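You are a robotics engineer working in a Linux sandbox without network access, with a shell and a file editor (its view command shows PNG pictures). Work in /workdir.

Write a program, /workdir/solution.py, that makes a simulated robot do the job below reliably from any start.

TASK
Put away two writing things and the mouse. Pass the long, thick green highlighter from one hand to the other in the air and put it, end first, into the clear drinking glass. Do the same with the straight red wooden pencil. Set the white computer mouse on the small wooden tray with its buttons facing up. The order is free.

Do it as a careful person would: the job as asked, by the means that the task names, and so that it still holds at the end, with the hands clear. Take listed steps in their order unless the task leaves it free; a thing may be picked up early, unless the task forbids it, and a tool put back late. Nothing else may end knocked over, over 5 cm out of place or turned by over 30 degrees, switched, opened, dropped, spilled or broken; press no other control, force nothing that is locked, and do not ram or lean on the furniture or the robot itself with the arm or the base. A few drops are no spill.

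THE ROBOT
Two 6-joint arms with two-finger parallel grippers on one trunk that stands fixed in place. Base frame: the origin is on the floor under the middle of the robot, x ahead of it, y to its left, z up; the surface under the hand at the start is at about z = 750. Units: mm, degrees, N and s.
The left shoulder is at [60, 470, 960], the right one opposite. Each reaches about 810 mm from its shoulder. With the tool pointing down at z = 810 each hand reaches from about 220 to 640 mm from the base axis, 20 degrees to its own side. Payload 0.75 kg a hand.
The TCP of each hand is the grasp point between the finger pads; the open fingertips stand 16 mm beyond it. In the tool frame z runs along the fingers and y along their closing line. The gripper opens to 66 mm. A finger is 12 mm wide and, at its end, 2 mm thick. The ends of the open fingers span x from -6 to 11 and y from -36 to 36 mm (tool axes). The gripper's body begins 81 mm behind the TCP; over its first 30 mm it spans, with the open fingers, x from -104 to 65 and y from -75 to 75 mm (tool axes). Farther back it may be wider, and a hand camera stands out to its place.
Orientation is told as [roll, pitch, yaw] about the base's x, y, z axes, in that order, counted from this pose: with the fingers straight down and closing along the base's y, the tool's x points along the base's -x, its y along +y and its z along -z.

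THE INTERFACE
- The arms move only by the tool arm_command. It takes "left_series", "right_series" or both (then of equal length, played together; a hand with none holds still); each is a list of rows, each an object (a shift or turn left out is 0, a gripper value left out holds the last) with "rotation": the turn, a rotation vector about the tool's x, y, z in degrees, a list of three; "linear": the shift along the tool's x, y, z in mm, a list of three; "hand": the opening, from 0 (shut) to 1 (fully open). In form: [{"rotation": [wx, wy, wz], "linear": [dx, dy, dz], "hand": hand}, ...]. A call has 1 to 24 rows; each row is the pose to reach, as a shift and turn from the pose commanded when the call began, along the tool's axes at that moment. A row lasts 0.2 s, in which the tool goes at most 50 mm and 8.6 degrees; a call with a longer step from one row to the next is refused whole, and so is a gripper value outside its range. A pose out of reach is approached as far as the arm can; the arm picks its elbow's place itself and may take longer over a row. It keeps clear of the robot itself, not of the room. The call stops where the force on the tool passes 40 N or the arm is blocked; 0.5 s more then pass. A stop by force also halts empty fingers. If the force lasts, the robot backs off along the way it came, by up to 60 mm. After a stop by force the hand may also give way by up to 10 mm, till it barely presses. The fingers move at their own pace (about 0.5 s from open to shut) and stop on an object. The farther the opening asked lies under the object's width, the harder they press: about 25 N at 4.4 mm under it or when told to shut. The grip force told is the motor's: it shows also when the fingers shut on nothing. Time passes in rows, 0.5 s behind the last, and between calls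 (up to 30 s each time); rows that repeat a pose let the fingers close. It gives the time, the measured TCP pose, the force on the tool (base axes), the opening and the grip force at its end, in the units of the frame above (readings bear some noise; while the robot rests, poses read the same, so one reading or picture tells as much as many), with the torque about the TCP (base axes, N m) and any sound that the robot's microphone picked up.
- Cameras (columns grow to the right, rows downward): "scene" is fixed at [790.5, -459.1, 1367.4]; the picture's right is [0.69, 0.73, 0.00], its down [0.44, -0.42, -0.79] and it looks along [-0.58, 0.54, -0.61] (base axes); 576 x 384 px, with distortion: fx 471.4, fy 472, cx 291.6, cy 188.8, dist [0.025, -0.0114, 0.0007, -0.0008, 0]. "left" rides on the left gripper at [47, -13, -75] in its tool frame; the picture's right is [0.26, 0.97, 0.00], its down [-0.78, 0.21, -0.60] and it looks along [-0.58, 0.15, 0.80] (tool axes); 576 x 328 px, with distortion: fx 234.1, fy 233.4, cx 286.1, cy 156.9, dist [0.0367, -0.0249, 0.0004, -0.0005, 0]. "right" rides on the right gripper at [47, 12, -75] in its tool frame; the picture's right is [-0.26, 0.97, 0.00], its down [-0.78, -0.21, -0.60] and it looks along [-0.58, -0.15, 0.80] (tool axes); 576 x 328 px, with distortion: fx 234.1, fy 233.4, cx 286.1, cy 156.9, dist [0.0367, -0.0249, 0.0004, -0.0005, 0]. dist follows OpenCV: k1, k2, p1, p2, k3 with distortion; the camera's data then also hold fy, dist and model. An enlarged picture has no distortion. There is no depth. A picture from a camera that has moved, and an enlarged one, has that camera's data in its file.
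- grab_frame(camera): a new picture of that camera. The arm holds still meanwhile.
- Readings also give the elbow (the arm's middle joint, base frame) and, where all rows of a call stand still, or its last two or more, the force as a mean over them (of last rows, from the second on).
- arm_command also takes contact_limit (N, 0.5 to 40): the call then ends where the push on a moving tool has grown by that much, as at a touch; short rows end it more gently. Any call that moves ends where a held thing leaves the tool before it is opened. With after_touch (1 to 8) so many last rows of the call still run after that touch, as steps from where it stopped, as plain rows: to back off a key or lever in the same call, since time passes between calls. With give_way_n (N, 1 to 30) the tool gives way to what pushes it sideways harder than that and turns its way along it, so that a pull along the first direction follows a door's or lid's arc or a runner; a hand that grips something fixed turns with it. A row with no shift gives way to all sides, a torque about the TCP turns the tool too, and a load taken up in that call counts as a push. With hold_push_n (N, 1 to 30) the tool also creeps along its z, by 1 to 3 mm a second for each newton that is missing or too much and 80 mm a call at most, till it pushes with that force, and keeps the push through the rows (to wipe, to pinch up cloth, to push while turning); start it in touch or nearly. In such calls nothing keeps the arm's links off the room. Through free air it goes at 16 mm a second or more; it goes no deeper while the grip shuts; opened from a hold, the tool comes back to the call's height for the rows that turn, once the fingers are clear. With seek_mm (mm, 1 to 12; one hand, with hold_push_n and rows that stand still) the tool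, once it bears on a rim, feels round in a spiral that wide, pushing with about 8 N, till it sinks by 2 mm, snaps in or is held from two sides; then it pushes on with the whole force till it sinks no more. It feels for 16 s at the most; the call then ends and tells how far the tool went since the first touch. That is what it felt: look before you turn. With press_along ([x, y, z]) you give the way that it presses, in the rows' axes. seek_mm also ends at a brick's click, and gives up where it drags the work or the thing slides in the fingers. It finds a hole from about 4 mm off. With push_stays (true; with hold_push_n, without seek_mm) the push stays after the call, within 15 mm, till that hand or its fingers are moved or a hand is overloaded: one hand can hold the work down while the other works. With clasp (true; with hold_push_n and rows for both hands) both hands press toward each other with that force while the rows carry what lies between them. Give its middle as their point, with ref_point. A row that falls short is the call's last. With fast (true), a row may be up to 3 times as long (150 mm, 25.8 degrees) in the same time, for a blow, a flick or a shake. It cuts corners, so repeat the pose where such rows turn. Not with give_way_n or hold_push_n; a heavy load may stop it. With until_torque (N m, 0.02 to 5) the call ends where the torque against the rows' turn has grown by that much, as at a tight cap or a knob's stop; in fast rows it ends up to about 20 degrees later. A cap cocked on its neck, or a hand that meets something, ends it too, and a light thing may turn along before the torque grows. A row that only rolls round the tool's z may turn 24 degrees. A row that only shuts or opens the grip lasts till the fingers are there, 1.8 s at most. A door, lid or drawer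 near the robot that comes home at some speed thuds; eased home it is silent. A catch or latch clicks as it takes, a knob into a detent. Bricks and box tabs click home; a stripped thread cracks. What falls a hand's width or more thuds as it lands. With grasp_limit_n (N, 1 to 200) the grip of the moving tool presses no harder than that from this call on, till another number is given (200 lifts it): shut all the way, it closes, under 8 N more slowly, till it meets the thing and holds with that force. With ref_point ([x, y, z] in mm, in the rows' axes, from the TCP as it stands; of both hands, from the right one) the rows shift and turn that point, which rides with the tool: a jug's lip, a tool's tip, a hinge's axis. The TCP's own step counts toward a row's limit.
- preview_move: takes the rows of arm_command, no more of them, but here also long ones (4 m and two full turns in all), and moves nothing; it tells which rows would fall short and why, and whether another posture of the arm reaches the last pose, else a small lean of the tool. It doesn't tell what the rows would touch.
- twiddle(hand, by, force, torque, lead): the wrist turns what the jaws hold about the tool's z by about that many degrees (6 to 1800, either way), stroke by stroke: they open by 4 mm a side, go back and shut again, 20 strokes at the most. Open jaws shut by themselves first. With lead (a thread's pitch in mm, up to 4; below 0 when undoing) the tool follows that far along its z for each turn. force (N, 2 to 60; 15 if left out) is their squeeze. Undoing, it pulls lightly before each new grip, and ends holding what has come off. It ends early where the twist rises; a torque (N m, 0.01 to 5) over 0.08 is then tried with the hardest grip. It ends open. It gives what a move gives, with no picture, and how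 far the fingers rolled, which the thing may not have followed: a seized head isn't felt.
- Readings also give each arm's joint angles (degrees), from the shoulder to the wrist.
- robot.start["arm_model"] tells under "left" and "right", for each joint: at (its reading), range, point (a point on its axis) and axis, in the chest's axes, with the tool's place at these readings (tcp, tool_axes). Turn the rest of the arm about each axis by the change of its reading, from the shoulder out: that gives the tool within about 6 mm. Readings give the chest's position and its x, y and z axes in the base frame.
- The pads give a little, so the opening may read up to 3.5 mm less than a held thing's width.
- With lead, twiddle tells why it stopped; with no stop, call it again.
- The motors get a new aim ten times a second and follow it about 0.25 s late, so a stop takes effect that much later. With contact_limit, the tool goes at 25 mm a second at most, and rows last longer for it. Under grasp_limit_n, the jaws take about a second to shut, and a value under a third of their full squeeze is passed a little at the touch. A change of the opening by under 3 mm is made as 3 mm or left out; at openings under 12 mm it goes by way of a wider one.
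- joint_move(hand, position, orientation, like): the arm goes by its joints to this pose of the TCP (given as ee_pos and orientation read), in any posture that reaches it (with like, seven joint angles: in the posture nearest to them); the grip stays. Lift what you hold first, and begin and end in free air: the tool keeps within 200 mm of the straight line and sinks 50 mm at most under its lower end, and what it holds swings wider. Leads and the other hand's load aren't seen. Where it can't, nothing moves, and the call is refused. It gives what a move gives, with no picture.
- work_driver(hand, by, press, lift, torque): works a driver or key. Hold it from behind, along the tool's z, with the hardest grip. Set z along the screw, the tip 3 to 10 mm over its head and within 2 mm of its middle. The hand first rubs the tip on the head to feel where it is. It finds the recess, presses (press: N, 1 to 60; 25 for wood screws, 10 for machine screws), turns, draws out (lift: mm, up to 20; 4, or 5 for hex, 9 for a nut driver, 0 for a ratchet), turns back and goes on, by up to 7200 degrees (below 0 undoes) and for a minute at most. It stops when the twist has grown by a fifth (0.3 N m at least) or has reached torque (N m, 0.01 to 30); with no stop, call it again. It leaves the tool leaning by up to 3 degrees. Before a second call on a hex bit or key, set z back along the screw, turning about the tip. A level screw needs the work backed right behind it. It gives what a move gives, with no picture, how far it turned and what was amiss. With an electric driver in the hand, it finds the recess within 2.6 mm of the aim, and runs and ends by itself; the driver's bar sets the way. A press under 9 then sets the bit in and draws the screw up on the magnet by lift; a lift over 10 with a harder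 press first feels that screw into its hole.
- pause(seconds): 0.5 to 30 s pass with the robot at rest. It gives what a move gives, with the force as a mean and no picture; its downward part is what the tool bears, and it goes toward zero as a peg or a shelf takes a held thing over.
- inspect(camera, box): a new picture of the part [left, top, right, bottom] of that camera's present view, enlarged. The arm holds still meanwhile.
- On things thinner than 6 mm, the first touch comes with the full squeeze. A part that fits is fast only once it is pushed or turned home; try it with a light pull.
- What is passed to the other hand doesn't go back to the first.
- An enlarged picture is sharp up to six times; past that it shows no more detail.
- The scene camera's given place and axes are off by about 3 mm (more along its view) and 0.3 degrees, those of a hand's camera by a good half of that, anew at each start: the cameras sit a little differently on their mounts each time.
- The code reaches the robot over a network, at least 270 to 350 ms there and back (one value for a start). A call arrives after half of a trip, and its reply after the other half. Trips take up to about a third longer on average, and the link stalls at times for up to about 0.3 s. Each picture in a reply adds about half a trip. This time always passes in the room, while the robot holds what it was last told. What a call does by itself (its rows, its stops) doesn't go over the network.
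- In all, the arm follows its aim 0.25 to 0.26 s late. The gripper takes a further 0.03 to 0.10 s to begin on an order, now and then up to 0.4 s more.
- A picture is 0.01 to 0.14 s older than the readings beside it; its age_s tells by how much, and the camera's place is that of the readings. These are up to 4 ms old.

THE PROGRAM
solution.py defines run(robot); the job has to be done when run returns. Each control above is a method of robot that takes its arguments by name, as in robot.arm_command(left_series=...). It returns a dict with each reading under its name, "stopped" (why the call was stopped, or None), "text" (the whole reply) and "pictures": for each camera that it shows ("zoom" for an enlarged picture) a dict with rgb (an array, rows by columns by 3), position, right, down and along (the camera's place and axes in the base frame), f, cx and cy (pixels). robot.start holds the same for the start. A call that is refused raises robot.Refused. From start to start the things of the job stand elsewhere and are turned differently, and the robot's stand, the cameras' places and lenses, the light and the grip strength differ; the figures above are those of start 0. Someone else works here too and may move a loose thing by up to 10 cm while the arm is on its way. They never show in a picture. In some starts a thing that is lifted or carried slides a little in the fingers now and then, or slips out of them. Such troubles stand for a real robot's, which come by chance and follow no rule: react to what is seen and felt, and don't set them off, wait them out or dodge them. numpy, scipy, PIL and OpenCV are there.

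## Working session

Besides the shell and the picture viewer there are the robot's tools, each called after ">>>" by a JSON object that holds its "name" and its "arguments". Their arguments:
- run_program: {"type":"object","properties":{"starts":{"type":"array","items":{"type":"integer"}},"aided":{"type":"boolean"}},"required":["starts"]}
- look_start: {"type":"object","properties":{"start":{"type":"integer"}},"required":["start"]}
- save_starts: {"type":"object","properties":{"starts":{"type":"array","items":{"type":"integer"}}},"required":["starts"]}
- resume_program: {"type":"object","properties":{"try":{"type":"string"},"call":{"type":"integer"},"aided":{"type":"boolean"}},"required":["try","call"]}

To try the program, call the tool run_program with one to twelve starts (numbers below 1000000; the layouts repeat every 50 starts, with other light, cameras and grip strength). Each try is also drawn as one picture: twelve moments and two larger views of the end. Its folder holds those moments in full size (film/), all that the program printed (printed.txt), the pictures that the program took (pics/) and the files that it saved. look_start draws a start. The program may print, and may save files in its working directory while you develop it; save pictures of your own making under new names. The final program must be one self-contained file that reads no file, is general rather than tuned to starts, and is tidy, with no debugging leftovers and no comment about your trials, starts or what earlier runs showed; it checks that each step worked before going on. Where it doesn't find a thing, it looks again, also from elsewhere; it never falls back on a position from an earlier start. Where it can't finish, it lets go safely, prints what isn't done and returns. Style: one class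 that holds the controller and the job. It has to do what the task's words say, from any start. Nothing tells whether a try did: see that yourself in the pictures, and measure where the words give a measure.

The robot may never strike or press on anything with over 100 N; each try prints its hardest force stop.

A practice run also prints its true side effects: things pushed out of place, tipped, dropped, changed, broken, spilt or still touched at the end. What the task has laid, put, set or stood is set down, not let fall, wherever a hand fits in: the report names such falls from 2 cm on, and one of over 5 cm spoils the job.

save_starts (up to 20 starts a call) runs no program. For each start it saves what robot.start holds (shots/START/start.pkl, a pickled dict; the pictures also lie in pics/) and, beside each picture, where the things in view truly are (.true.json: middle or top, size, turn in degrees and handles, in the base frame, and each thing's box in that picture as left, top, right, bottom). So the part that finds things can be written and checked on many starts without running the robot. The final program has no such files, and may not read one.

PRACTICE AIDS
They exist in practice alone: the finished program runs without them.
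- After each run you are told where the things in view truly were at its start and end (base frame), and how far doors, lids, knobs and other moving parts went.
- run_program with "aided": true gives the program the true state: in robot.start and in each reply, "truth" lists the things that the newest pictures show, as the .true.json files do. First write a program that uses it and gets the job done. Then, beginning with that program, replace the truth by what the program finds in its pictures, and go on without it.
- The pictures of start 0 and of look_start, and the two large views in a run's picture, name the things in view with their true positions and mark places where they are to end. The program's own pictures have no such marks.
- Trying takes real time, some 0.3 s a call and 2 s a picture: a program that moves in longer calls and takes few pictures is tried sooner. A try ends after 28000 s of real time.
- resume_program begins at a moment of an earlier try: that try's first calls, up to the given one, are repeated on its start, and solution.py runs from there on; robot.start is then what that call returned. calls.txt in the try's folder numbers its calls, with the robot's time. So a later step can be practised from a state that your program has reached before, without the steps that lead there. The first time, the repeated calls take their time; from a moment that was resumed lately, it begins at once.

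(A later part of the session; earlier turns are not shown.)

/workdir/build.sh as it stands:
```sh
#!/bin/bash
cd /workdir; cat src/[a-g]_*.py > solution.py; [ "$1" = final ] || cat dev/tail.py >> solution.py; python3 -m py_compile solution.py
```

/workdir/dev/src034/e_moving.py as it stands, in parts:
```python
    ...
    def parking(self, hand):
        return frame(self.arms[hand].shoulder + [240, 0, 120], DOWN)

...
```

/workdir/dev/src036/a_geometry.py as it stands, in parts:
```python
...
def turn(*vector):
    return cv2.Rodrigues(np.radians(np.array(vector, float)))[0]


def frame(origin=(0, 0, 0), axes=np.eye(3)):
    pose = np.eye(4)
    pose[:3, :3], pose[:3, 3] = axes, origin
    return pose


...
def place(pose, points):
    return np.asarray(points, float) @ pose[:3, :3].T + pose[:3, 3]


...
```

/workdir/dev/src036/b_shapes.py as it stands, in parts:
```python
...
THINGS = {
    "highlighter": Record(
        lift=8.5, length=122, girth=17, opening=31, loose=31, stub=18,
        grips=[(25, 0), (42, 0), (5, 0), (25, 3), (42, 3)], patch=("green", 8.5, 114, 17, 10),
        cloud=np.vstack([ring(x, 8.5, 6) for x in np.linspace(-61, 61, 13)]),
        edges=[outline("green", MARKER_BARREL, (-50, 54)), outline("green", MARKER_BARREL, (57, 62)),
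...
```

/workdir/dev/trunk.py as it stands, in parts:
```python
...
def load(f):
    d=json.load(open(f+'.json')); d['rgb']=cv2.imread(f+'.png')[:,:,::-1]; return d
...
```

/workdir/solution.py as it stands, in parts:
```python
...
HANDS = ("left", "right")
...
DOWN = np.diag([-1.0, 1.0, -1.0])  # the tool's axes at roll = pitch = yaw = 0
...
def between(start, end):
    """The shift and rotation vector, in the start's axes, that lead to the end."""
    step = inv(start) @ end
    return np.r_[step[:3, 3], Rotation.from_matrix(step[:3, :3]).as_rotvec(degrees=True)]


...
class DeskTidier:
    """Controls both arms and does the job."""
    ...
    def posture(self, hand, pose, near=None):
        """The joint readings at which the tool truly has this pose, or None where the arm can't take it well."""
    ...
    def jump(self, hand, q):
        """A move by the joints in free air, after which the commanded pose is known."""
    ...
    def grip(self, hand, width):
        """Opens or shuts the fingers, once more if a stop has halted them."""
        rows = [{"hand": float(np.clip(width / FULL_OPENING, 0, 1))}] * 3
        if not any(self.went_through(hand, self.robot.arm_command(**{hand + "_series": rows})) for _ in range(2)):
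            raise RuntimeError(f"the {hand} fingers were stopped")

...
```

>>> {"name": "run_program", "arguments": {"starts": [38], "aided": true}}

```text
start 38: the program ran to its end; ended at 25 s after 42 calls; force stops 0; side effects: none; picture: runs/040_start38/film.png
truly, at the start (base frame, mm): highlighter middle [362.0, 293.0, 758.0], turned 96.0 degrees; drinking glass middle [412.0, -175.0, 796.0], turned 17.0 degrees; pencil middle [309.0, 106.0, 754.0], turned 106.0 degrees; computer mouse middle [226.0, 31.0, 761.0], turned -7.0 degrees; wooden tray middle [287.0, -134.0, 756.0], turned 2.0 degrees; menu mouse button middle [243.0, 62.0, 761.0], slid to -0.0 (shut 0.0, open 1.0); main mouse button middle [217.0, 65.0, 761.0], slid to -0.0 (shut 0.0, open 1.0); recorder stop key middle [555.0, 276.0, 806.0], slid to -0.0 (shut 0.0, open 3.0); patch lead plug middle [481.0, 257.0, 755.0], turned -11.0 degrees; recorder forward key middle [555.0, 303.0, 806.0], slid to -0.0 (shut 0.0, open 3.0); sponge middle [540.0, -250.0, 766.0]; cassette middle [515.0, 150.0, 756.0], turned -87.0 degrees; recorder rewind key middle [555.0, 330.0, 806.0], slid to -0.0 (shut 0.0, open 3.0); recorder play key middle [555.0, 357.0, 806.0], slid to -0.0 (shut 0.0, open 3.0)
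truly, at the end (base frame, mm): highlighter middle [362.0, 293.0, 758.0], turned 96.0 degrees; drinking glass middle [412.0, -175.0, 796.0], turned 17.0 degrees; pencil middle [309.0, 106.0, 754.0], turned 106.0 degrees; computer mouse middle [226.0, 31.0, 761.0], turned -7.0 degrees; wooden tray middle [287.0, -134.0, 756.0], turned 2.0 degrees; recorder record key middle [555.0, 384.0, 806.0], slid to -0.0 (shut 0.0, open 3.0); recorder play key middle [555.0, 357.0, 806.0], slid to -0.0 (shut 0.0, open 3.0); patch lead middle [493.0, 379.0, 753.0]; recorder rewind key middle [555.0, 330.0, 806.0], slid to -0.0 (shut 0.0, open 3.0); recorder forward key middle [555.0, 303.0, 806.0], slid to -0.0 (shut 0.0, open 3.0); recorder stop key middle [555.0, 276.0, 806.0], slid to -0.0 (shut 0.0, open 3.0); patch lead plug middle [481.0, 257.0, 755.0], turned -11.0 degrees; recorder lid middle [627.0, 330.0, 808.0], turned to -0.0 degrees (shut 0.0, open 95.0)
truly, parts that move: menu mouse button slides from 0 (shut) to 1 (open) mm: -0 at the start, -0 to -0 on the way, -0 at the end; main mouse button slides from 0 (shut) to 1 (open) mm: -0 at the start, -0 to -0 on the way, -0 at the end; recorder stop key slides from 0 (shut) to 3 (open) mm: -0 at the start, -0 to -0 on the way, -0 at the end; recorder forward key slides from 0 (shut) to 3 (open) mm: -0 at the start, -0 to -0 on the way, -0 at the end; recorder rewind key slides from 0 (shut) to 3 (open) mm: -0 at the start, -0 to -0 on the way, -0 at the end; recorder play key slides from 0 (shut) to 3 (open) mm: -0 at the start, -0 to -0 on the way, -0 at the end; recorder record key slides from 0 (shut) to 3 (open) mm: -0 at the start, -0 to -0 on the way, -0 at the end; recorder lid turns from 0 (shut) to 95 (open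) degrees: -0 at the start, -0 to -0 on the way, -0 at the end
 would fall short: row 2, 3 (row 2: the arm would meet the robot's body; short by 37.0 mm and 0.0 degrees; no clear posture reaches the last pose from here)
left 0 260 every row is in reach
left 0 245 every row is in reach
left 0 235 left hand would fall short: row 3 (row 3: the arm would meet the robot's body; short by 35.0 mm and 0.0 degrees; no clear posture reaches the last pose from here; it does with the tool turned by [0.0, 15.0, 0.0] degrees about the base axes)
left 0 226 left hand would fall short: row 2, 3 (row 2: the arm would meet the robot's body; short by 11.0 mm and 0.0 degrees; no clear posture reaches the last pose from here; it does with the tool turned by [0.0, 15.0, 0.0] degrees about the base axes)
left 0 215 left hand would fall short: row 2, 3 (row 2: the arm would meet the robot's body; short by 36.0 mm and 0.0 degrees; no clear posture reaches the last pose from here)
left 0 205 left hand would fall short: row 2, 3 (row 2: the arm would meet the robot's body; short by 42.0 mm and 0.0 degrees; no clear posture reaches the last pose from here)
left 6 260 every row is in reach
left 6 245 every row is in reach
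left 6 235 every row is in reach
left 6 226 left hand would fall short: row 3 (row 3: the arm would meet the robot's body; short by 46.0 mm and 0.0 degrees; no clear posture reaches the last pose from here; it does with the tool turned by [0.0, 15.0, 0.0] degrees about the base axes)
left 6 215 left hand would fall short: row 2, 3 (row 2: the arm would meet the robot's body; short by 36.0 mm and 0.0 degrees; no clear posture reaches the last pose from here)
left 6 205 left hand would fall short: row 2, 3 (row 2: the arm would meet the robot's body; short by 40.0 mm and 0.0 degrees; no clear posture reaches the last pose from here)
left 12 260 every row is in reach
left 12 245 every row is in reach
left 12 235 every row is in reach
left 12 226 left hand would fall short: row 3 (row 3: the arm would meet the robot's body; short by 29.0 mm and 0.0 degrees; no clear posture reaches the last pose from here; it does with the tool turned by [0.0, 15.0, 0.0] degrees about the base axes)
left 12 215 left hand would fall short: row 2, 3 (row 2: the arm would meet the robot's body; short by 35.0 mm and 0.0 degrees; no clear posture reaches the last pose from here)
left 12 205 left hand would fall short: row 2, 3 (row 2: the arm would meet the robot's body; short by 36.0 mm and 0.0 degrees; no clear posture reaches the last pose from here)
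```

```bash
cd /workdir; cat > dev/dist.py <<'E'
import sys,glob,json,pickle,numpy as np
exec(''.join(open(f).read() for f in sorted(glob.glob('src/[a-g]_*.py'))))
np.set_printoptions(suppress=True,precision=0,linewidth=250)
NAME={'highlighter':'highlighter','pencil':'pencil','drinking glass':'glass','computer mouse':'mouse','wooden tray':'tray'}
D={n:[] for n in THINGS}; offs=[]
for n in range(40):
    T={t['name']:t for f in glob.glob('shots/%d/pics/*.true.json'%n) for t in json.load(open(f))['things']}
    o=np.array(T['cassette']['centre'][:2])-(565,200) if 'cassette' in T else None
    if o is None: print(n,'no cassette'); continue
    offs.append(o)
    for k,v in NAME.items():
        t=T[k]; yaw=t['yaw']+90*(v=='mouse'); P=frame((*t['centre'][:2],0),turn(0,0,yaw))
        D[v].append([t['centre'][0]-250-o[0],t['centre'][1]-o[1],place(P,THINGS[v].cloud)[:,0].min()-250-o[0],t['centre'][0],t['centre'][1]])
print(np.array(offs).T)
for v,d in D.items():
    d=np.array(d); print(v); 
    for i,l in enumerate(('x-edge','y-off','minx-edge','x','y')): print('  ',l,np.sort(d[:,i]))
E
python dev/dist.py
```

```text
6 no cassette
13 no cassette
19 no cassette
29 no cassette
35 no cassette
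39 no cassette
[[   0.    0.    0.   50.    0.    0.   50.    0.   50.   50.    0.    0.    0.    0.    0.    0.    0.    0.    0.   50.   50.  -50.    0.   50.   50.    0.    0.   50.    0.  -50.    0.  -50.   50.  -50.]
 [   0.    0.    0. -100.  -50.  -50.  -50.    0. -100. -100.  -50.  -50.    0. -100. -100.    0.  -50.  -50.  -50.  -50.  -50. -100. -100. -100.    0.  -50.  -50.  -50.  -50.    0.    0.  -50.    0.  -50.]]
highlighter
   x-edge [ 96. 116. 125. 152. 152. 162. 165. 173. 178. 180. 185. 187. 187. 190. 191. 192. 193. 194. 197. 198. 203. 203. 204. 207. 218. 220. 221. 224. 228. 229. 236. 237. 238. 245.]
   y-off [129. 136. 139. 143. 149. 157. 167. 173. 187. 197. 198. 206. 231. 232. 241. 245. 259. 260. 266. 277. 279. 285. 285. 287. 305. 310. 310. 318. 330. 331. 335. 343. 350. 368.]
   minx-edge [ 35.  68. 108. 110. 116. 128. 133. 134. 136. 139. 139. 141. 142. 142. 144. 147. 147. 148. 150. 150. 151. 160. 167. 175. 179. 188. 196. 197. 200. 209. 217. 220. 224. 231.]
   x [346. 362. 366. 373. 375. 378. 402. 402. 403. 430. 435. 443. 444. 447. 448. 453. 454. 457. 465. 468. 471. 478. 487. 487. 487. 488. 490. 491. 492. 495. 520. 524. 529. 536.]
   y [ 36.  79.  89.  99. 106. 107. 117. 123. 132. 137. 143. 159. 177. 179. 181. 191. 195. 197. 198. 218. 235. 237. 250. 255. 260. 266. 281. 285. 293. 310. 310. 318. 330. 335.]
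pencil
   x-edge [ 27.  35.  41.  45.  49.  50.  53.  55.  59.  61.  66.  70.  77.  81.  83.  88.  90.  90.  91.  94.  94.  96.  97.  99. 106. 109. 118. 121. 126. 127. 137. 141. 158. 169.]
   y-off [131. 139. 142. 154. 156. 172. 182. 182. 192. 198. 202. 212. 213. 214. 216. 229. 233. 243. 253. 257. 260. 283. 288. 290. 292. 293. 301. 302. 302. 318. 333. 338. 357. 358.]
   minx-edge [-22. -15. -11.  -7.  -6.   1.   2.   3.   8.  10.  10.  10.  17.  19.  20.  22.  23.  30.  34.  39.  39.  40.  45.  47.  48.  53.  80.  81.  85.  87.  98. 106. 147. 154.]
   x [249. 277. 285. 291. 295. 297. 299. 300. 309. 309. 311. 316. 320. 331. 338. 340. 344. 344. 346. 353. 355. 356. 376. 377. 377. 383. 390. 391. 408. 418. 419. 421. 437. 441.]
   y [ 31.  98. 104. 106. 112. 114. 122. 133. 139. 142. 143. 163. 166. 179. 182. 182. 192. 202. 202. 203. 218. 233. 238. 240. 243. 251. 252. 257. 260. 283. 288. 292. 308. 357.]
mouse
   x-edge [ 26.  32.  41.  49.  58.  60.  62.  63.  64.  66.  69.  77.  77.  80.  90.  93. 100. 101. 111. 118. 119. 121. 121. 122. 125. 136. 141. 147. 159. 178. 202. 205. 212. 239.]
   y-off [-101.  -64.  -62.  -34.  -28.  -26.  -17.  -12.   -3.   13.   23.   24.   25.   28.   32.   34.   36.   39.   45.   46.   49.   51.   52.   55.   58.   66.   68.   70.   78.   81.   87.   98.  100.  120.]
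   minx-edge [ -6.  -4.  -4.   5.   7.   8.   8.  15.  22.  22.  25.  31.  35.  36.  39.  44.  60.  63.  64.  71.  72.  81.  83.  84.  86.  89.  94. 107. 110. 128. 147. 150. 159. 185.]
   x [226. 262. 266. 280. 282. 291. 299. 308. 310. 313. 314. 340. 350. 351. 361. 369. 371. 371. 372. 377. 377. 386. 393. 409. 418. 419. 425. 428. 441. 447. 452. 455. 489. 512.]
   y [-151. -134. -114. -103.  -77.  -76.  -76.  -75.  -67.  -62.  -62.  -48.  -37.  -30.  -28.  -18.  -16.  -14.   -5.    0.    1.    5.    8.   16.   28.   31.   39.   46.   49.   68.   70.   78.   87.   98.]
tray
   x-edge [ 51.  53.  58.  58.  63.  73.  73.  74.  78.  79.  80.  85.  87.  91.  96.  96. 100. 103. 110. 111. 115. 118. 124. 125. 130. 135. 140. 140. 144. 150. 156. 181. 188. 210.]
   y-off [-231. -226. -220. -217. -214. -214. -212. -206. -196. -195. -193. -191. -182. -181. -180. -177. -177. -174. -165. -165. -161. -150. -150. -148. -148. -146. -130. -128. -121. -119. -109.  -84.  -72.  -52.]
   minx-edge [-21. -14.  -9.  -6.  -4.   2.   3.   8.   9.  13.  18.  18.  21.  26.  28.  29.  33.  43.  43.  47.  49.  52.  53.  55.  74.  74.  77.  78.  90.  95. 105. 109. 125. 139.]
   x [263. 287. 301. 303. 308. 323. 324. 328. 329. 330. 335. 335. 341. 346. 350. 358. 360. 368. 373. 375. 380. 390. 390. 394. 396. 400. 403. 411. 415. 424. 438. 456. 460. 481.]
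   y [-312. -291. -281. -277. -276. -267. -264. -256. -250. -246. -246. -243. -232. -231. -230. -230. -228. -227. -221. -220. -215. -215. -214. -198. -195. -174. -161. -159. -150. -148. -134. -119.  -72.  -52.]
glass
   x-edge [143. 163. 203. 207. 210. 212. 215. 221. 225. 226. 226. 229. 230. 235. 236. 236. 236. 236. 236. 239. 240. 243. 243. 248. 251. 252. 256. 258. 261. 262. 263. 266. 268. 269.]
   y-off [-196. -192. -184. -179. -177. -159. -125. -123. -110. -103.  -76.  -65.  -57.  -49.  -47.  -43.  -35.  -35.  -31.  -30.  -26.  -10.   -6.   -2.   -2.    5.    9.   11.   21.   42.   50.   55.   55.   57.]
   minx-edge [103. 123. 163. 167. 170. 172. 175. 181. 185. 186. 186. 189. 190. 195. 196. 196. 196. 196. 196. 199. 200. 203. 203. 208. 211. 212. 216. 218. 221. 222. 223. 226. 228. 229.]
   x [393. 412. 413. 451. 453. 458. 460. 463. 471. 475. 479. 480. 486. 486. 486. 486. 486. 489. 490. 493. 493. 498. 506. 507. 512. 515. 526. 526. 535. 552. 561. 566. 568. 569.]
   y [-292. -246. -229. -209. -184. -177. -175. -153. -147. -135. -126. -123. -115. -110.  -99.  -91.  -85.  -80.  -76.  -60.  -58.  -57.  -56.  -52.  -45.  -43.  -43.  -39.  -31.  -29.   -2.    0.    5.    5.]
```

```bash
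cd /workdir; ./build.sh final; cat >> solution.py <<'E'

def run(robot):
    import pickle
    j=DeskTidier(robot); out=[]; rng=np.random.default_rng(1)
    for h in HANDS: j.jump(h,j.posture(h,j.parking[h]))
    for hand in HANDS:
        arm=j.arms[hand]; side=np.sign(arm.shoulder[1])
        for yaw0 in (-135,-90,-45,0,45,90,135,180):
            q=j.posture(hand,frame((330,60*side,930),turn(0,0,yaw0)@DOWN))
            if q is None: continue
            j.jump(hand,q)
            for width in (66,24):
                j.grip(hand,width)
                for k in range(7):
                    R=turn(rng.uniform(-15,15),rng.choice([0,0,10,20,30,40,-15]),0)@turn(0,0,yaw0+rng.uniform(-22,22))@DOWN
                    y=rng.uniform(0,250)*side; z=rng.choice([766,766,775,811])
                    xs=np.arange(312,180,-6.)
                    Ps=[frame((340,y,z+100),R),frame((340,y,z),R)]+[frame((x,y,z),R) for x in xs]
                    if any(j.posture(hand,P) is None for P in Ps[::5]): continue
                    rows=[between(arm.command,p) for p in Ps]
                    r=robot.preview_move(**{hand+'_series':[{'linear':s[:3].tolist(),'rotation':s[3:].tolist()} for s in rows]})
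                    out.append((hand,width,Ps,r['text']))
        j.jump(hand,j.posture(hand,j.parking[hand]))
    pickle.dump(out,open('probe.pkl','wb')); print(len(out))
E
```

```text
(no output)
```

>>> {"name": "run_program", "arguments": {"starts": [38], "aided": true}}

```text
start 38: the program ran to its end; ended at 161 s after 244 calls; force stops 0; side effects: none; picture: runs/041_start38/film.png
truly, at the start (base frame, mm): highlighter middle [362.0, 293.0, 758.0], turned 96.0 degrees; drinking glass middle [412.0, -175.0, 796.0], turned 17.0 degrees; pencil middle [309.0, 106.0, 754.0], turned 106.0 degrees; computer mouse middle [226.0, 31.0, 761.0], turned -7.0 degrees; wooden tray middle [287.0, -134.0, 756.0], turned 2.0 degrees; menu mouse button middle [243.0, 62.0, 761.0], slid to -0.0 (shut 0.0, open 1.0); main mouse button middle [217.0, 65.0, 761.0], slid to -0.0 (shut 0.0, open 1.0); recorder stop key middle [555.0, 276.0, 806.0], slid to -0.0 (shut 0.0, open 3.0); patch lead plug middle [481.0, 257.0, 755.0], turned -11.0 degrees; recorder forward key middle [555.0, 303.0, 806.0], slid to -0.0 (shut 0.0, open 3.0); sponge middle [540.0, -250.0, 766.0]; cassette middle [515.0, 150.0, 756.0], turned -87.0 degrees; recorder rewind key middle [555.0, 330.0, 806.0], slid to -0.0 (shut 0.0, open 3.0); recorder play key middle [555.0, 357.0, 806.0], slid to -0.0 (shut 0.0, open 3.0)
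truly, at the end (base frame, mm): highlighter middle [362.0, 293.0, 758.0], turned 96.0 degrees; drinking glass middle [412.0, -175.0, 796.0], turned 17.0 degrees; pencil middle [309.0, 106.0, 754.0], turned 106.0 degrees; computer mouse middle [226.0, 31.0, 761.0], turned -7.0 degrees; wooden tray middle [287.0, -134.0, 756.0], turned 2.0 degrees; recorder record key middle [555.0, 384.0, 806.0], slid to -0.0 (shut 0.0, open 3.0); patch lead middle [493.0, 379.0, 753.0]; recorder play key middle [555.0, 357.0, 806.0], slid to -0.0 (shut 0.0, open 3.0); recorder rewind key middle [555.0, 330.0, 806.0], slid to -0.0 (shut 0.0, open 3.0); recorder forward key middle [555.0, 303.0, 806.0], slid to -0.0 (shut 0.0, open 3.0); recorder stop key middle [555.0, 276.0, 806.0], slid to -0.0 (shut 0.0, open 3.0); patch lead plug middle [481.0, 257.0, 755.0], turned -11.0 degrees; recorder lid middle [627.0, 330.0, 808.0], turned to -0.0 degrees (shut 0.0, open 95.0)
truly, parts that move: menu mouse button slides from 0 (shut) to 1 (open) mm: -0 at the start, -0 to -0 on the way, -0 at the end; main mouse button slides from 0 (shut) to 1 (open) mm: -0 at the start, -0 to -0 on the way, -0 at the end; recorder stop key slides from 0 (shut) to 3 (open) mm: -0 at the start, -0 to -0 on the way, -0 at the end; recorder forward key slides from 0 (shut) to 3 (open) mm: -0 at the start, -0 to -0 on the way, -0 at the end; recorder rewind key slides from 0 (shut) to 3 (open) mm: -0 at the start, -0 to -0 on the way, -0 at the end; recorder play key slides from 0 (shut) to 3 (open) mm: -0 at the start, -0 to -0 on the way, -0 at the end; recorder record key slides from 0 (shut) to 3 (open) mm: -0 at the start, -0 to -0 on the way, -0 at the end; recorder lid turns from 0 (shut) to 95 (open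) degrees: -0 at the start, -0 to -0 on the way, -0 at the end
192
```

```bash
cd /workdir && ls && wc -l src/*.py && cat build.sh && cat src/b_shapes.py src/a_geometry.py
```

```text
__pycache__
build.sh
cases
dev
pics
runs
shots
solution.py
src
start0
  106 src/a_geometry.py
  140 src/b_shapes.py
  173 src/c_pictures.py
  282 src/d_body.py
  296 src/e_moving.py
  184 src/f_seeing.py
  422 src/g_job.py
 1603 total
#!/bin/bash
cd /workdir; cat src/[a-g]_*.py > solution.py; [ "$1" = final ] || cat dev/tail.py >> solution.py; python3 -m py_compile solution.py
# ---------------------------------------------------------------- shapes

def outline(shade, points, span=(-np.inf, np.inf)):
    """The silhouette of a convex part that is strong in a shade, as far as it lies in a span of x."""
    return Record(kind="outline", shades=shade.split(), points=points, span=span)


def border(shade, points, core=None):
    """A fixed curve with the shade on one side. It shows where it faces away from its core."""
    return Record(kind="border", shades=[shade], points=np.array(points, float), core=core)


def line(width, points, core=None):
    """A thin dark line."""
    return Record(kind="line", shades=["dark"], points=np.array(points, float), core=core, width=width)


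def band(shade, x, radius, side):
    """The end of a pen's coloured stretch, which goes on to the given side."""
    return border(shade, ring(x, radius)[::-side], (x, 0, 0))


def oval(length, width, power, count):
    """A closed curve between an ellipse (power 2) and a rectangle."""
    angle = np.linspace(0, 2 * np.pi, count + 1)
    circle = np.c_[np.cos(angle), np.sin(angle)]
    return np.sign(circle) * np.abs(circle) ** (2 / power) * [length / 2, width / 2]


def mouse_top(plan):
    """The points of the mouse's dome over these places; x points to the buttons."""
    share = (np.abs(plan / [55.4, 28.3]) ** 3.3).sum(1) ** (1 / 3.3)
    return np.c_[plan, 3.5 + (16 - plan[:, 0] / 58) * (1 - share.clip(0, 1) ** 2.75) ** (1 / 2.75)]


MOUSE_SHELL = np.vstack([mouse_top(oval(110.8, 56.6, 3.3, 36) * size) for size in (1, 0.99, 0.96, 0.9, 0.8, 0.6, 0.3)])
MARKER_BARREL = np.vstack([ring(-54, 7.4), ring(56, 8.1), ring(58.6, 7), ring(59.7, 4.5)])
OPAQUE = {"mouse": solid(MOUSE_SHELL[::3]), "highlighter": solid(np.vstack([ring(-61, 8, 8), ring(61, 8, 8)]))}
GLASS_RIM = ring(91.5, 39, 48)[:, [1, 2, 0]]
TRAY_BOX = block((-59.6, 59.6), (-39.6, 39.6), (0.3, 11.5))

# lift: height of the thing's origin when it lies on the table
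# opening, loose: of the fingers, to pick it up and to let it go
# grips: how far behind its middle and how high over its underside the fingertips close, the best first
# stub: how much of a pen stays behind the fingers of the hand that takes it over
# patch: shades, height, length, width and squareness of the outline to search for
THINGS = {
    "highlighter": Record(
        lift=8.5, length=122, girth=17, opening=31, loose=31, stub=18,
        grips=[(25, 0), (42, 0), (5, 0), (25, 3), (42, 3)], patch=("green", 8.5, 114, 17, 10),
        cloud=np.vstack([ring(x, 8.5, 6) for x in np.linspace(-61, 61, 13)]),
        edges=[outline("green", MARKER_BARREL, (-50, 54)), outline("green", MARKER_BARREL, (57, 62)),
               band("green", -54, 7.4, 1), band("green", 14.3, 8, -1), band("green", 17.9, 8, 1)]),
    "pencil": Record(
        lift=4, length=174, girth=8, opening=22, loose=24, stub=28,
        grips=[(25, 0), (45, 0), (5, 0), (62, 0)], patch=("red", 4, 133, 8, 10),
        cloud=np.vstack([ring(x, 4, 4) for x in np.linspace(-87, 87, 22)]),
        edges=[outline("red", np.vstack([ring(-63, 3.2), ring(72.3, 3.2)]), (-61, 67)),
               outline("red", np.vstack([ring(-85.8, 3.5), ring(-77.3, 3.5)])),
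               band("red", -63, 3.2, 1), band("red", 72.3, 3.2, -1)]),
    "mouse": Record(
        lift=0, girth=58, opening=66, loose=60.8, grips=[(4, 0), (4, 3), (18, 0), (18, 3), (4, 6)],
        patch=("blue white", 9, 112, 58, 2.8), cloud=MOUSE_SHELL[::2],
        edges=[*(outline("blue light dark", MOUSE_SHELL, span) for span in ((-60, -35), (-35, 35), (35, 60))),
               line(0.5, mouse_top(np.linspace((12.2, -22), (12.2, 22), 13)), (12, 0, -25)),
               line(0.5, mouse_top(np.linspace((13, 0), (48, 0), 10)), (20, 0, -60))]),
    "tray": Record(
        lift=0, patch=("brown", 8, 120, 80, 20), cloud=block(np.linspace(-60, 60, 13), np.linspace(-40, 40, 9), [12]),
        edges=[outline("brown", TRAY_BOX, span) for span in ((-61, -59), (-59, 59), (59, 61))]),
    "glass": Record(
        lift=0, patch=("thread", 91.5, 78, 78, 2),
        cloud=np.vstack([ring(z, 40)[:, [1, 2, 0]] for z in (30, 50, 70, 92)]),
        edges=[line(2.5, GLASS_RIM[start:start + 17], (0, 0, -9000)) for start in (0, 16, 32)]),
}

FINGER_SECTIONS = ((16, -3, 9, 0, 2), (-15, -13, 18, 2, 17), (-55, -25, 33, 6, 27), (-76, -25, 33, 6, 27))
FINGER = np.vstack([block(s[1:3], s[3:5], s[:1]) for s in FINGER_SECTIONS])  # y counts from the pad
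FINGERS = {side: solid(FINGER * [1, side, 1]) for side in (1, -1)}
FINGER_EDGE = np.array([[-10.4, 2.3, -10], [-1.3, -0.1, 16], [8, -0.1, 16], [8.3, 1.4, 16], [13.2, 14.1, -10]])
PALM = [solid(corners) for corners in (
    block((-35, 35), (-75, 75), (-103, -78)),      # rail
    block((-104, -30), (-28, 28), (-145, -92)),    # box on the back
    block((35, 70), (-30, 30), (-100, -70)),       # camera
    block((-38, 38), (-45, 45), (-240, -103)))]    # wrist


def finger_edges(width):
    """The outlines of both fingers as the hand's own camera sees them."""
    points = FINGER_EDGE + [0, width / 2, 0]
    return [border("dark", points), border("dark", points[::-1] * [1, -1, 1])]


def lying(name, pose):
    """The pose of a thing that lies on the table right under this one."""
    return frame((*pose[:2, 3], TABLE + THINGS[name].lift), turn(0, 0, heading(pose[:3, 0])))


PENS = ("highlighter", "pencil")
HOMES = {"mouse": "tray", "highlighter": "glass", "pencil": "glass"}
GLASS_FLOOR, GLASS_TOP = 12.0, 92.0
FLOOR_BORE, TOP_BORE = 31.0, 37.0  # the glass's inner radii
TRAY_HALF = (60.0, 40.0)  # half its length and width
TRAY_SEAT = 9.0  # between the tray's floor and its rim, on which the ends of the mouse come to rest
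PAD = np.array([3.0, 0.0, 7.0])  # the middle of the pads in the tool's frame
TRUNK = np.vstack([block([172], range(-600, 601, 20), (800, 830, 858)), block((100, 135), range(-330, 331, 30), [858])])
CLUTTER = block(range(355, 500, 35), range(-600, 601, 30), [TABLE + 65])  # x counts from the table's front edge
INLAND = 150  # from the table's front edge to the middle of its free part

HOVER = 45      # height of the fingertips for the look before a grasp
TOUCH = 2.5     # how far under the table the fingertips are aimed, to be sure that they reach it
CARRY = 36      # height at which a thing is carried over the table
BACK_OFF = 55   # how far a hand stays back from a pen before it takes it and after it lets go
OVER_RIM = 120  # from the floor of the glass to where a pen's lower end starts its way in
RELAY_COST = 7  # of setting a thing down on the way, to take it anew
ATTEMPTS = 7    # for each thing
SEARCHES = 3    # of the whole table with the hands' cameras, for each thing

# Standard deviations of shifts and turns
SCENE_ERROR = [4, 4, 6, 0.35, 0.35, 0.35]
ARM_ERRORS = {"joints": [2, 1.2, 1.2, 4, 2.5, 4], "lens": [1.3, 1.3, 2.5, 0.2, 0.2, 0.2],
              "play": [0.8, 0.8, 0.8, 0.12, 0.12, 0.12]}
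LYING = [6, 6, 0.1, 0.1, 0.1, 5]
PROPPED = [8, 8, 6, 7, 7, 6]
NUDGED = [1.5, 1.5, 0, 0, 0, 1.5]
GRIPPED = [2, 0.4, 1.5, 1, 3, 1]
SLID = np.array([4, 0.2, 2.5, 0.5, 5, 0.5])
LEANING = [4, 7, 7, 0.1, 9, 9]
SEATED = [4, 4, 3, 2, 3, 4]

# Each view's azimuth from the arm's own, elevation, distance and spin
CALIBRATION_VIEWS = [(0, 75, 360, 0), (10, 80, 290, 70), (-35, 52, 300, 20),
                     (0, 88, 260, -20), (35, 52, 300, -30), (0, 70, 280, -80)]

PLAN_CELL = 2.0      # things are searched for in a plan of the table with cells of this size
PLAN_MARGIN = 50     # cells along the plan's sides in which no thing's middle is looked for
HAND_SIGHT = 540     # the distance up to which a hand's camera tells one thing from another
GOOD_SUPPORT = 0.62  # share of a thing's visible edges that a picture has to show
MOST_SURPRISE = 45   # squared standard deviations by which one picture may move the belief


"""Puts the mouse on the tray, and passes the highlighter and the pencil into the glass.

One Gaussian belief holds what is not known exactly: the offsets of the joints and the cameras,
and where the things lie on the table or sit in the fingers. Each picture refines it by fitting
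the things' edges. Poses are 4 x 4 frames; lengths are in mm and angles in degrees.
"""
import itertools
from functools import partial
from types import SimpleNamespace as Record

import cv2
import numpy as np
from numpy.linalg import inv, norm
from scipy.ndimage import gaussian_filter1d
from scipy.spatial import ConvexHull
from scipy.spatial.distance import cdist
from scipy.spatial.transform import Rotation

HANDS = ("left", "right")
JOINTS = [0, 1, 3, 4, 5, 6]  # the real joints among the seven readings
TABLE = 750.0
FULL_OPENING = 66.0
FINGERTIP = 16.0  # how far the fingers reach beyond the TCP
DOWN = np.diag([-1.0, 1.0, -1.0])  # the tool's axes at roll = pitch = yaw = 0


# ---------------------------------------------------------------- geometry

def turn(*vector):
    return cv2.Rodrigues(np.radians(np.array(vector, float)))[0]


def frame(origin=(0, 0, 0), axes=np.eye(3)):
    pose = np.eye(4)
    pose[:3, :3], pose[:3, 3] = axes, origin
    return pose


def nudge(six):
    """The frame of a shift and a rotation vector."""
    return frame(six[:3], turn(*six[3:]))


def between(start, end):
    """The shift and rotation vector, in the start's axes, that lead to the end."""
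    step = inv(start) @ end
    return np.r_[step[:3, 3], Rotation.from_matrix(step[:3, :3]).as_rotvec(degrees=True)]


def place(pose, points):
    return np.asarray(points, float) @ pose[:3, :3].T + pose[:3, 3]


def heading(vector):
    return np.degrees(np.arctan2(vector[1], vector[0]))


def direction(azimuth, elevation=0):
    return turn(0, 0, azimuth) @ turn(0, -elevation, 0)[:, 0]


def raised(pose, height):
    return frame((0, 0, height)) @ pose


def other(hand):
    return HANDS[1 - HANDS.index(hand)]


def block(xs, ys, zs):
    return np.array(list(itertools.product(xs, ys, zs)), float)


def ring(x, radius, count=24):
    """A closed circle round the x axis."""
    angle = np.linspace(0, 2 * np.pi, count + 1)
    return np.c_[np.full(count + 1, x), radius * np.cos(angle), radius * np.sin(angle)]


def solid(corners):
    """A convex body: its corners, its face planes and points along its edges."""
    hull = ConvexHull(corners)
    sides = np.unique(np.sort(np.vstack([hull.simplices[:, pair] for pair in ([0, 1], [1, 2], [2, 0])])), axis=0)
    cloud = np.vstack([np.linspace(a, b, 2 + int(norm(a - b) / 45)) for a, b in hull.points[sides]])
    return Record(corners=hull.points[hull.vertices], planes=np.unique(hull.equations.round(4), axis=0),
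                  cloud=np.unique(cloud.round(1), axis=0))


def outside(body, points):
    """How far, at least, each point lies outside a convex solid."""
    return (points @ body.planes[:, :3].T + body.planes[:, 3]).max(-1)


def screened(bodies, eye, points):
    """Whether one of these posed solids, grown by what its place may be off, stands between the eye and each point."""
    covered = np.zeros(len(points), bool)
    for pose, body in bodies:
        own_eye, own_points = place(inv(pose), eye), place(inv(pose), points)
        margin = 1 + 0.006 * norm(own_eye - body.corners.mean(0))
        rate = (own_points - own_eye) @ body.planes[:, :3].T + 1e-9
        crossing = (margin - body.planes[:, :3] @ own_eye - body.planes[:, 3]) / rate
        entry, way_out = np.where(rate < 0, crossing, 0).max(1), np.where(rate > 0, crossing, 1).min(1)
        covered |= entry.clip(0) < way_out.clip(None, 1)
    return covered
```

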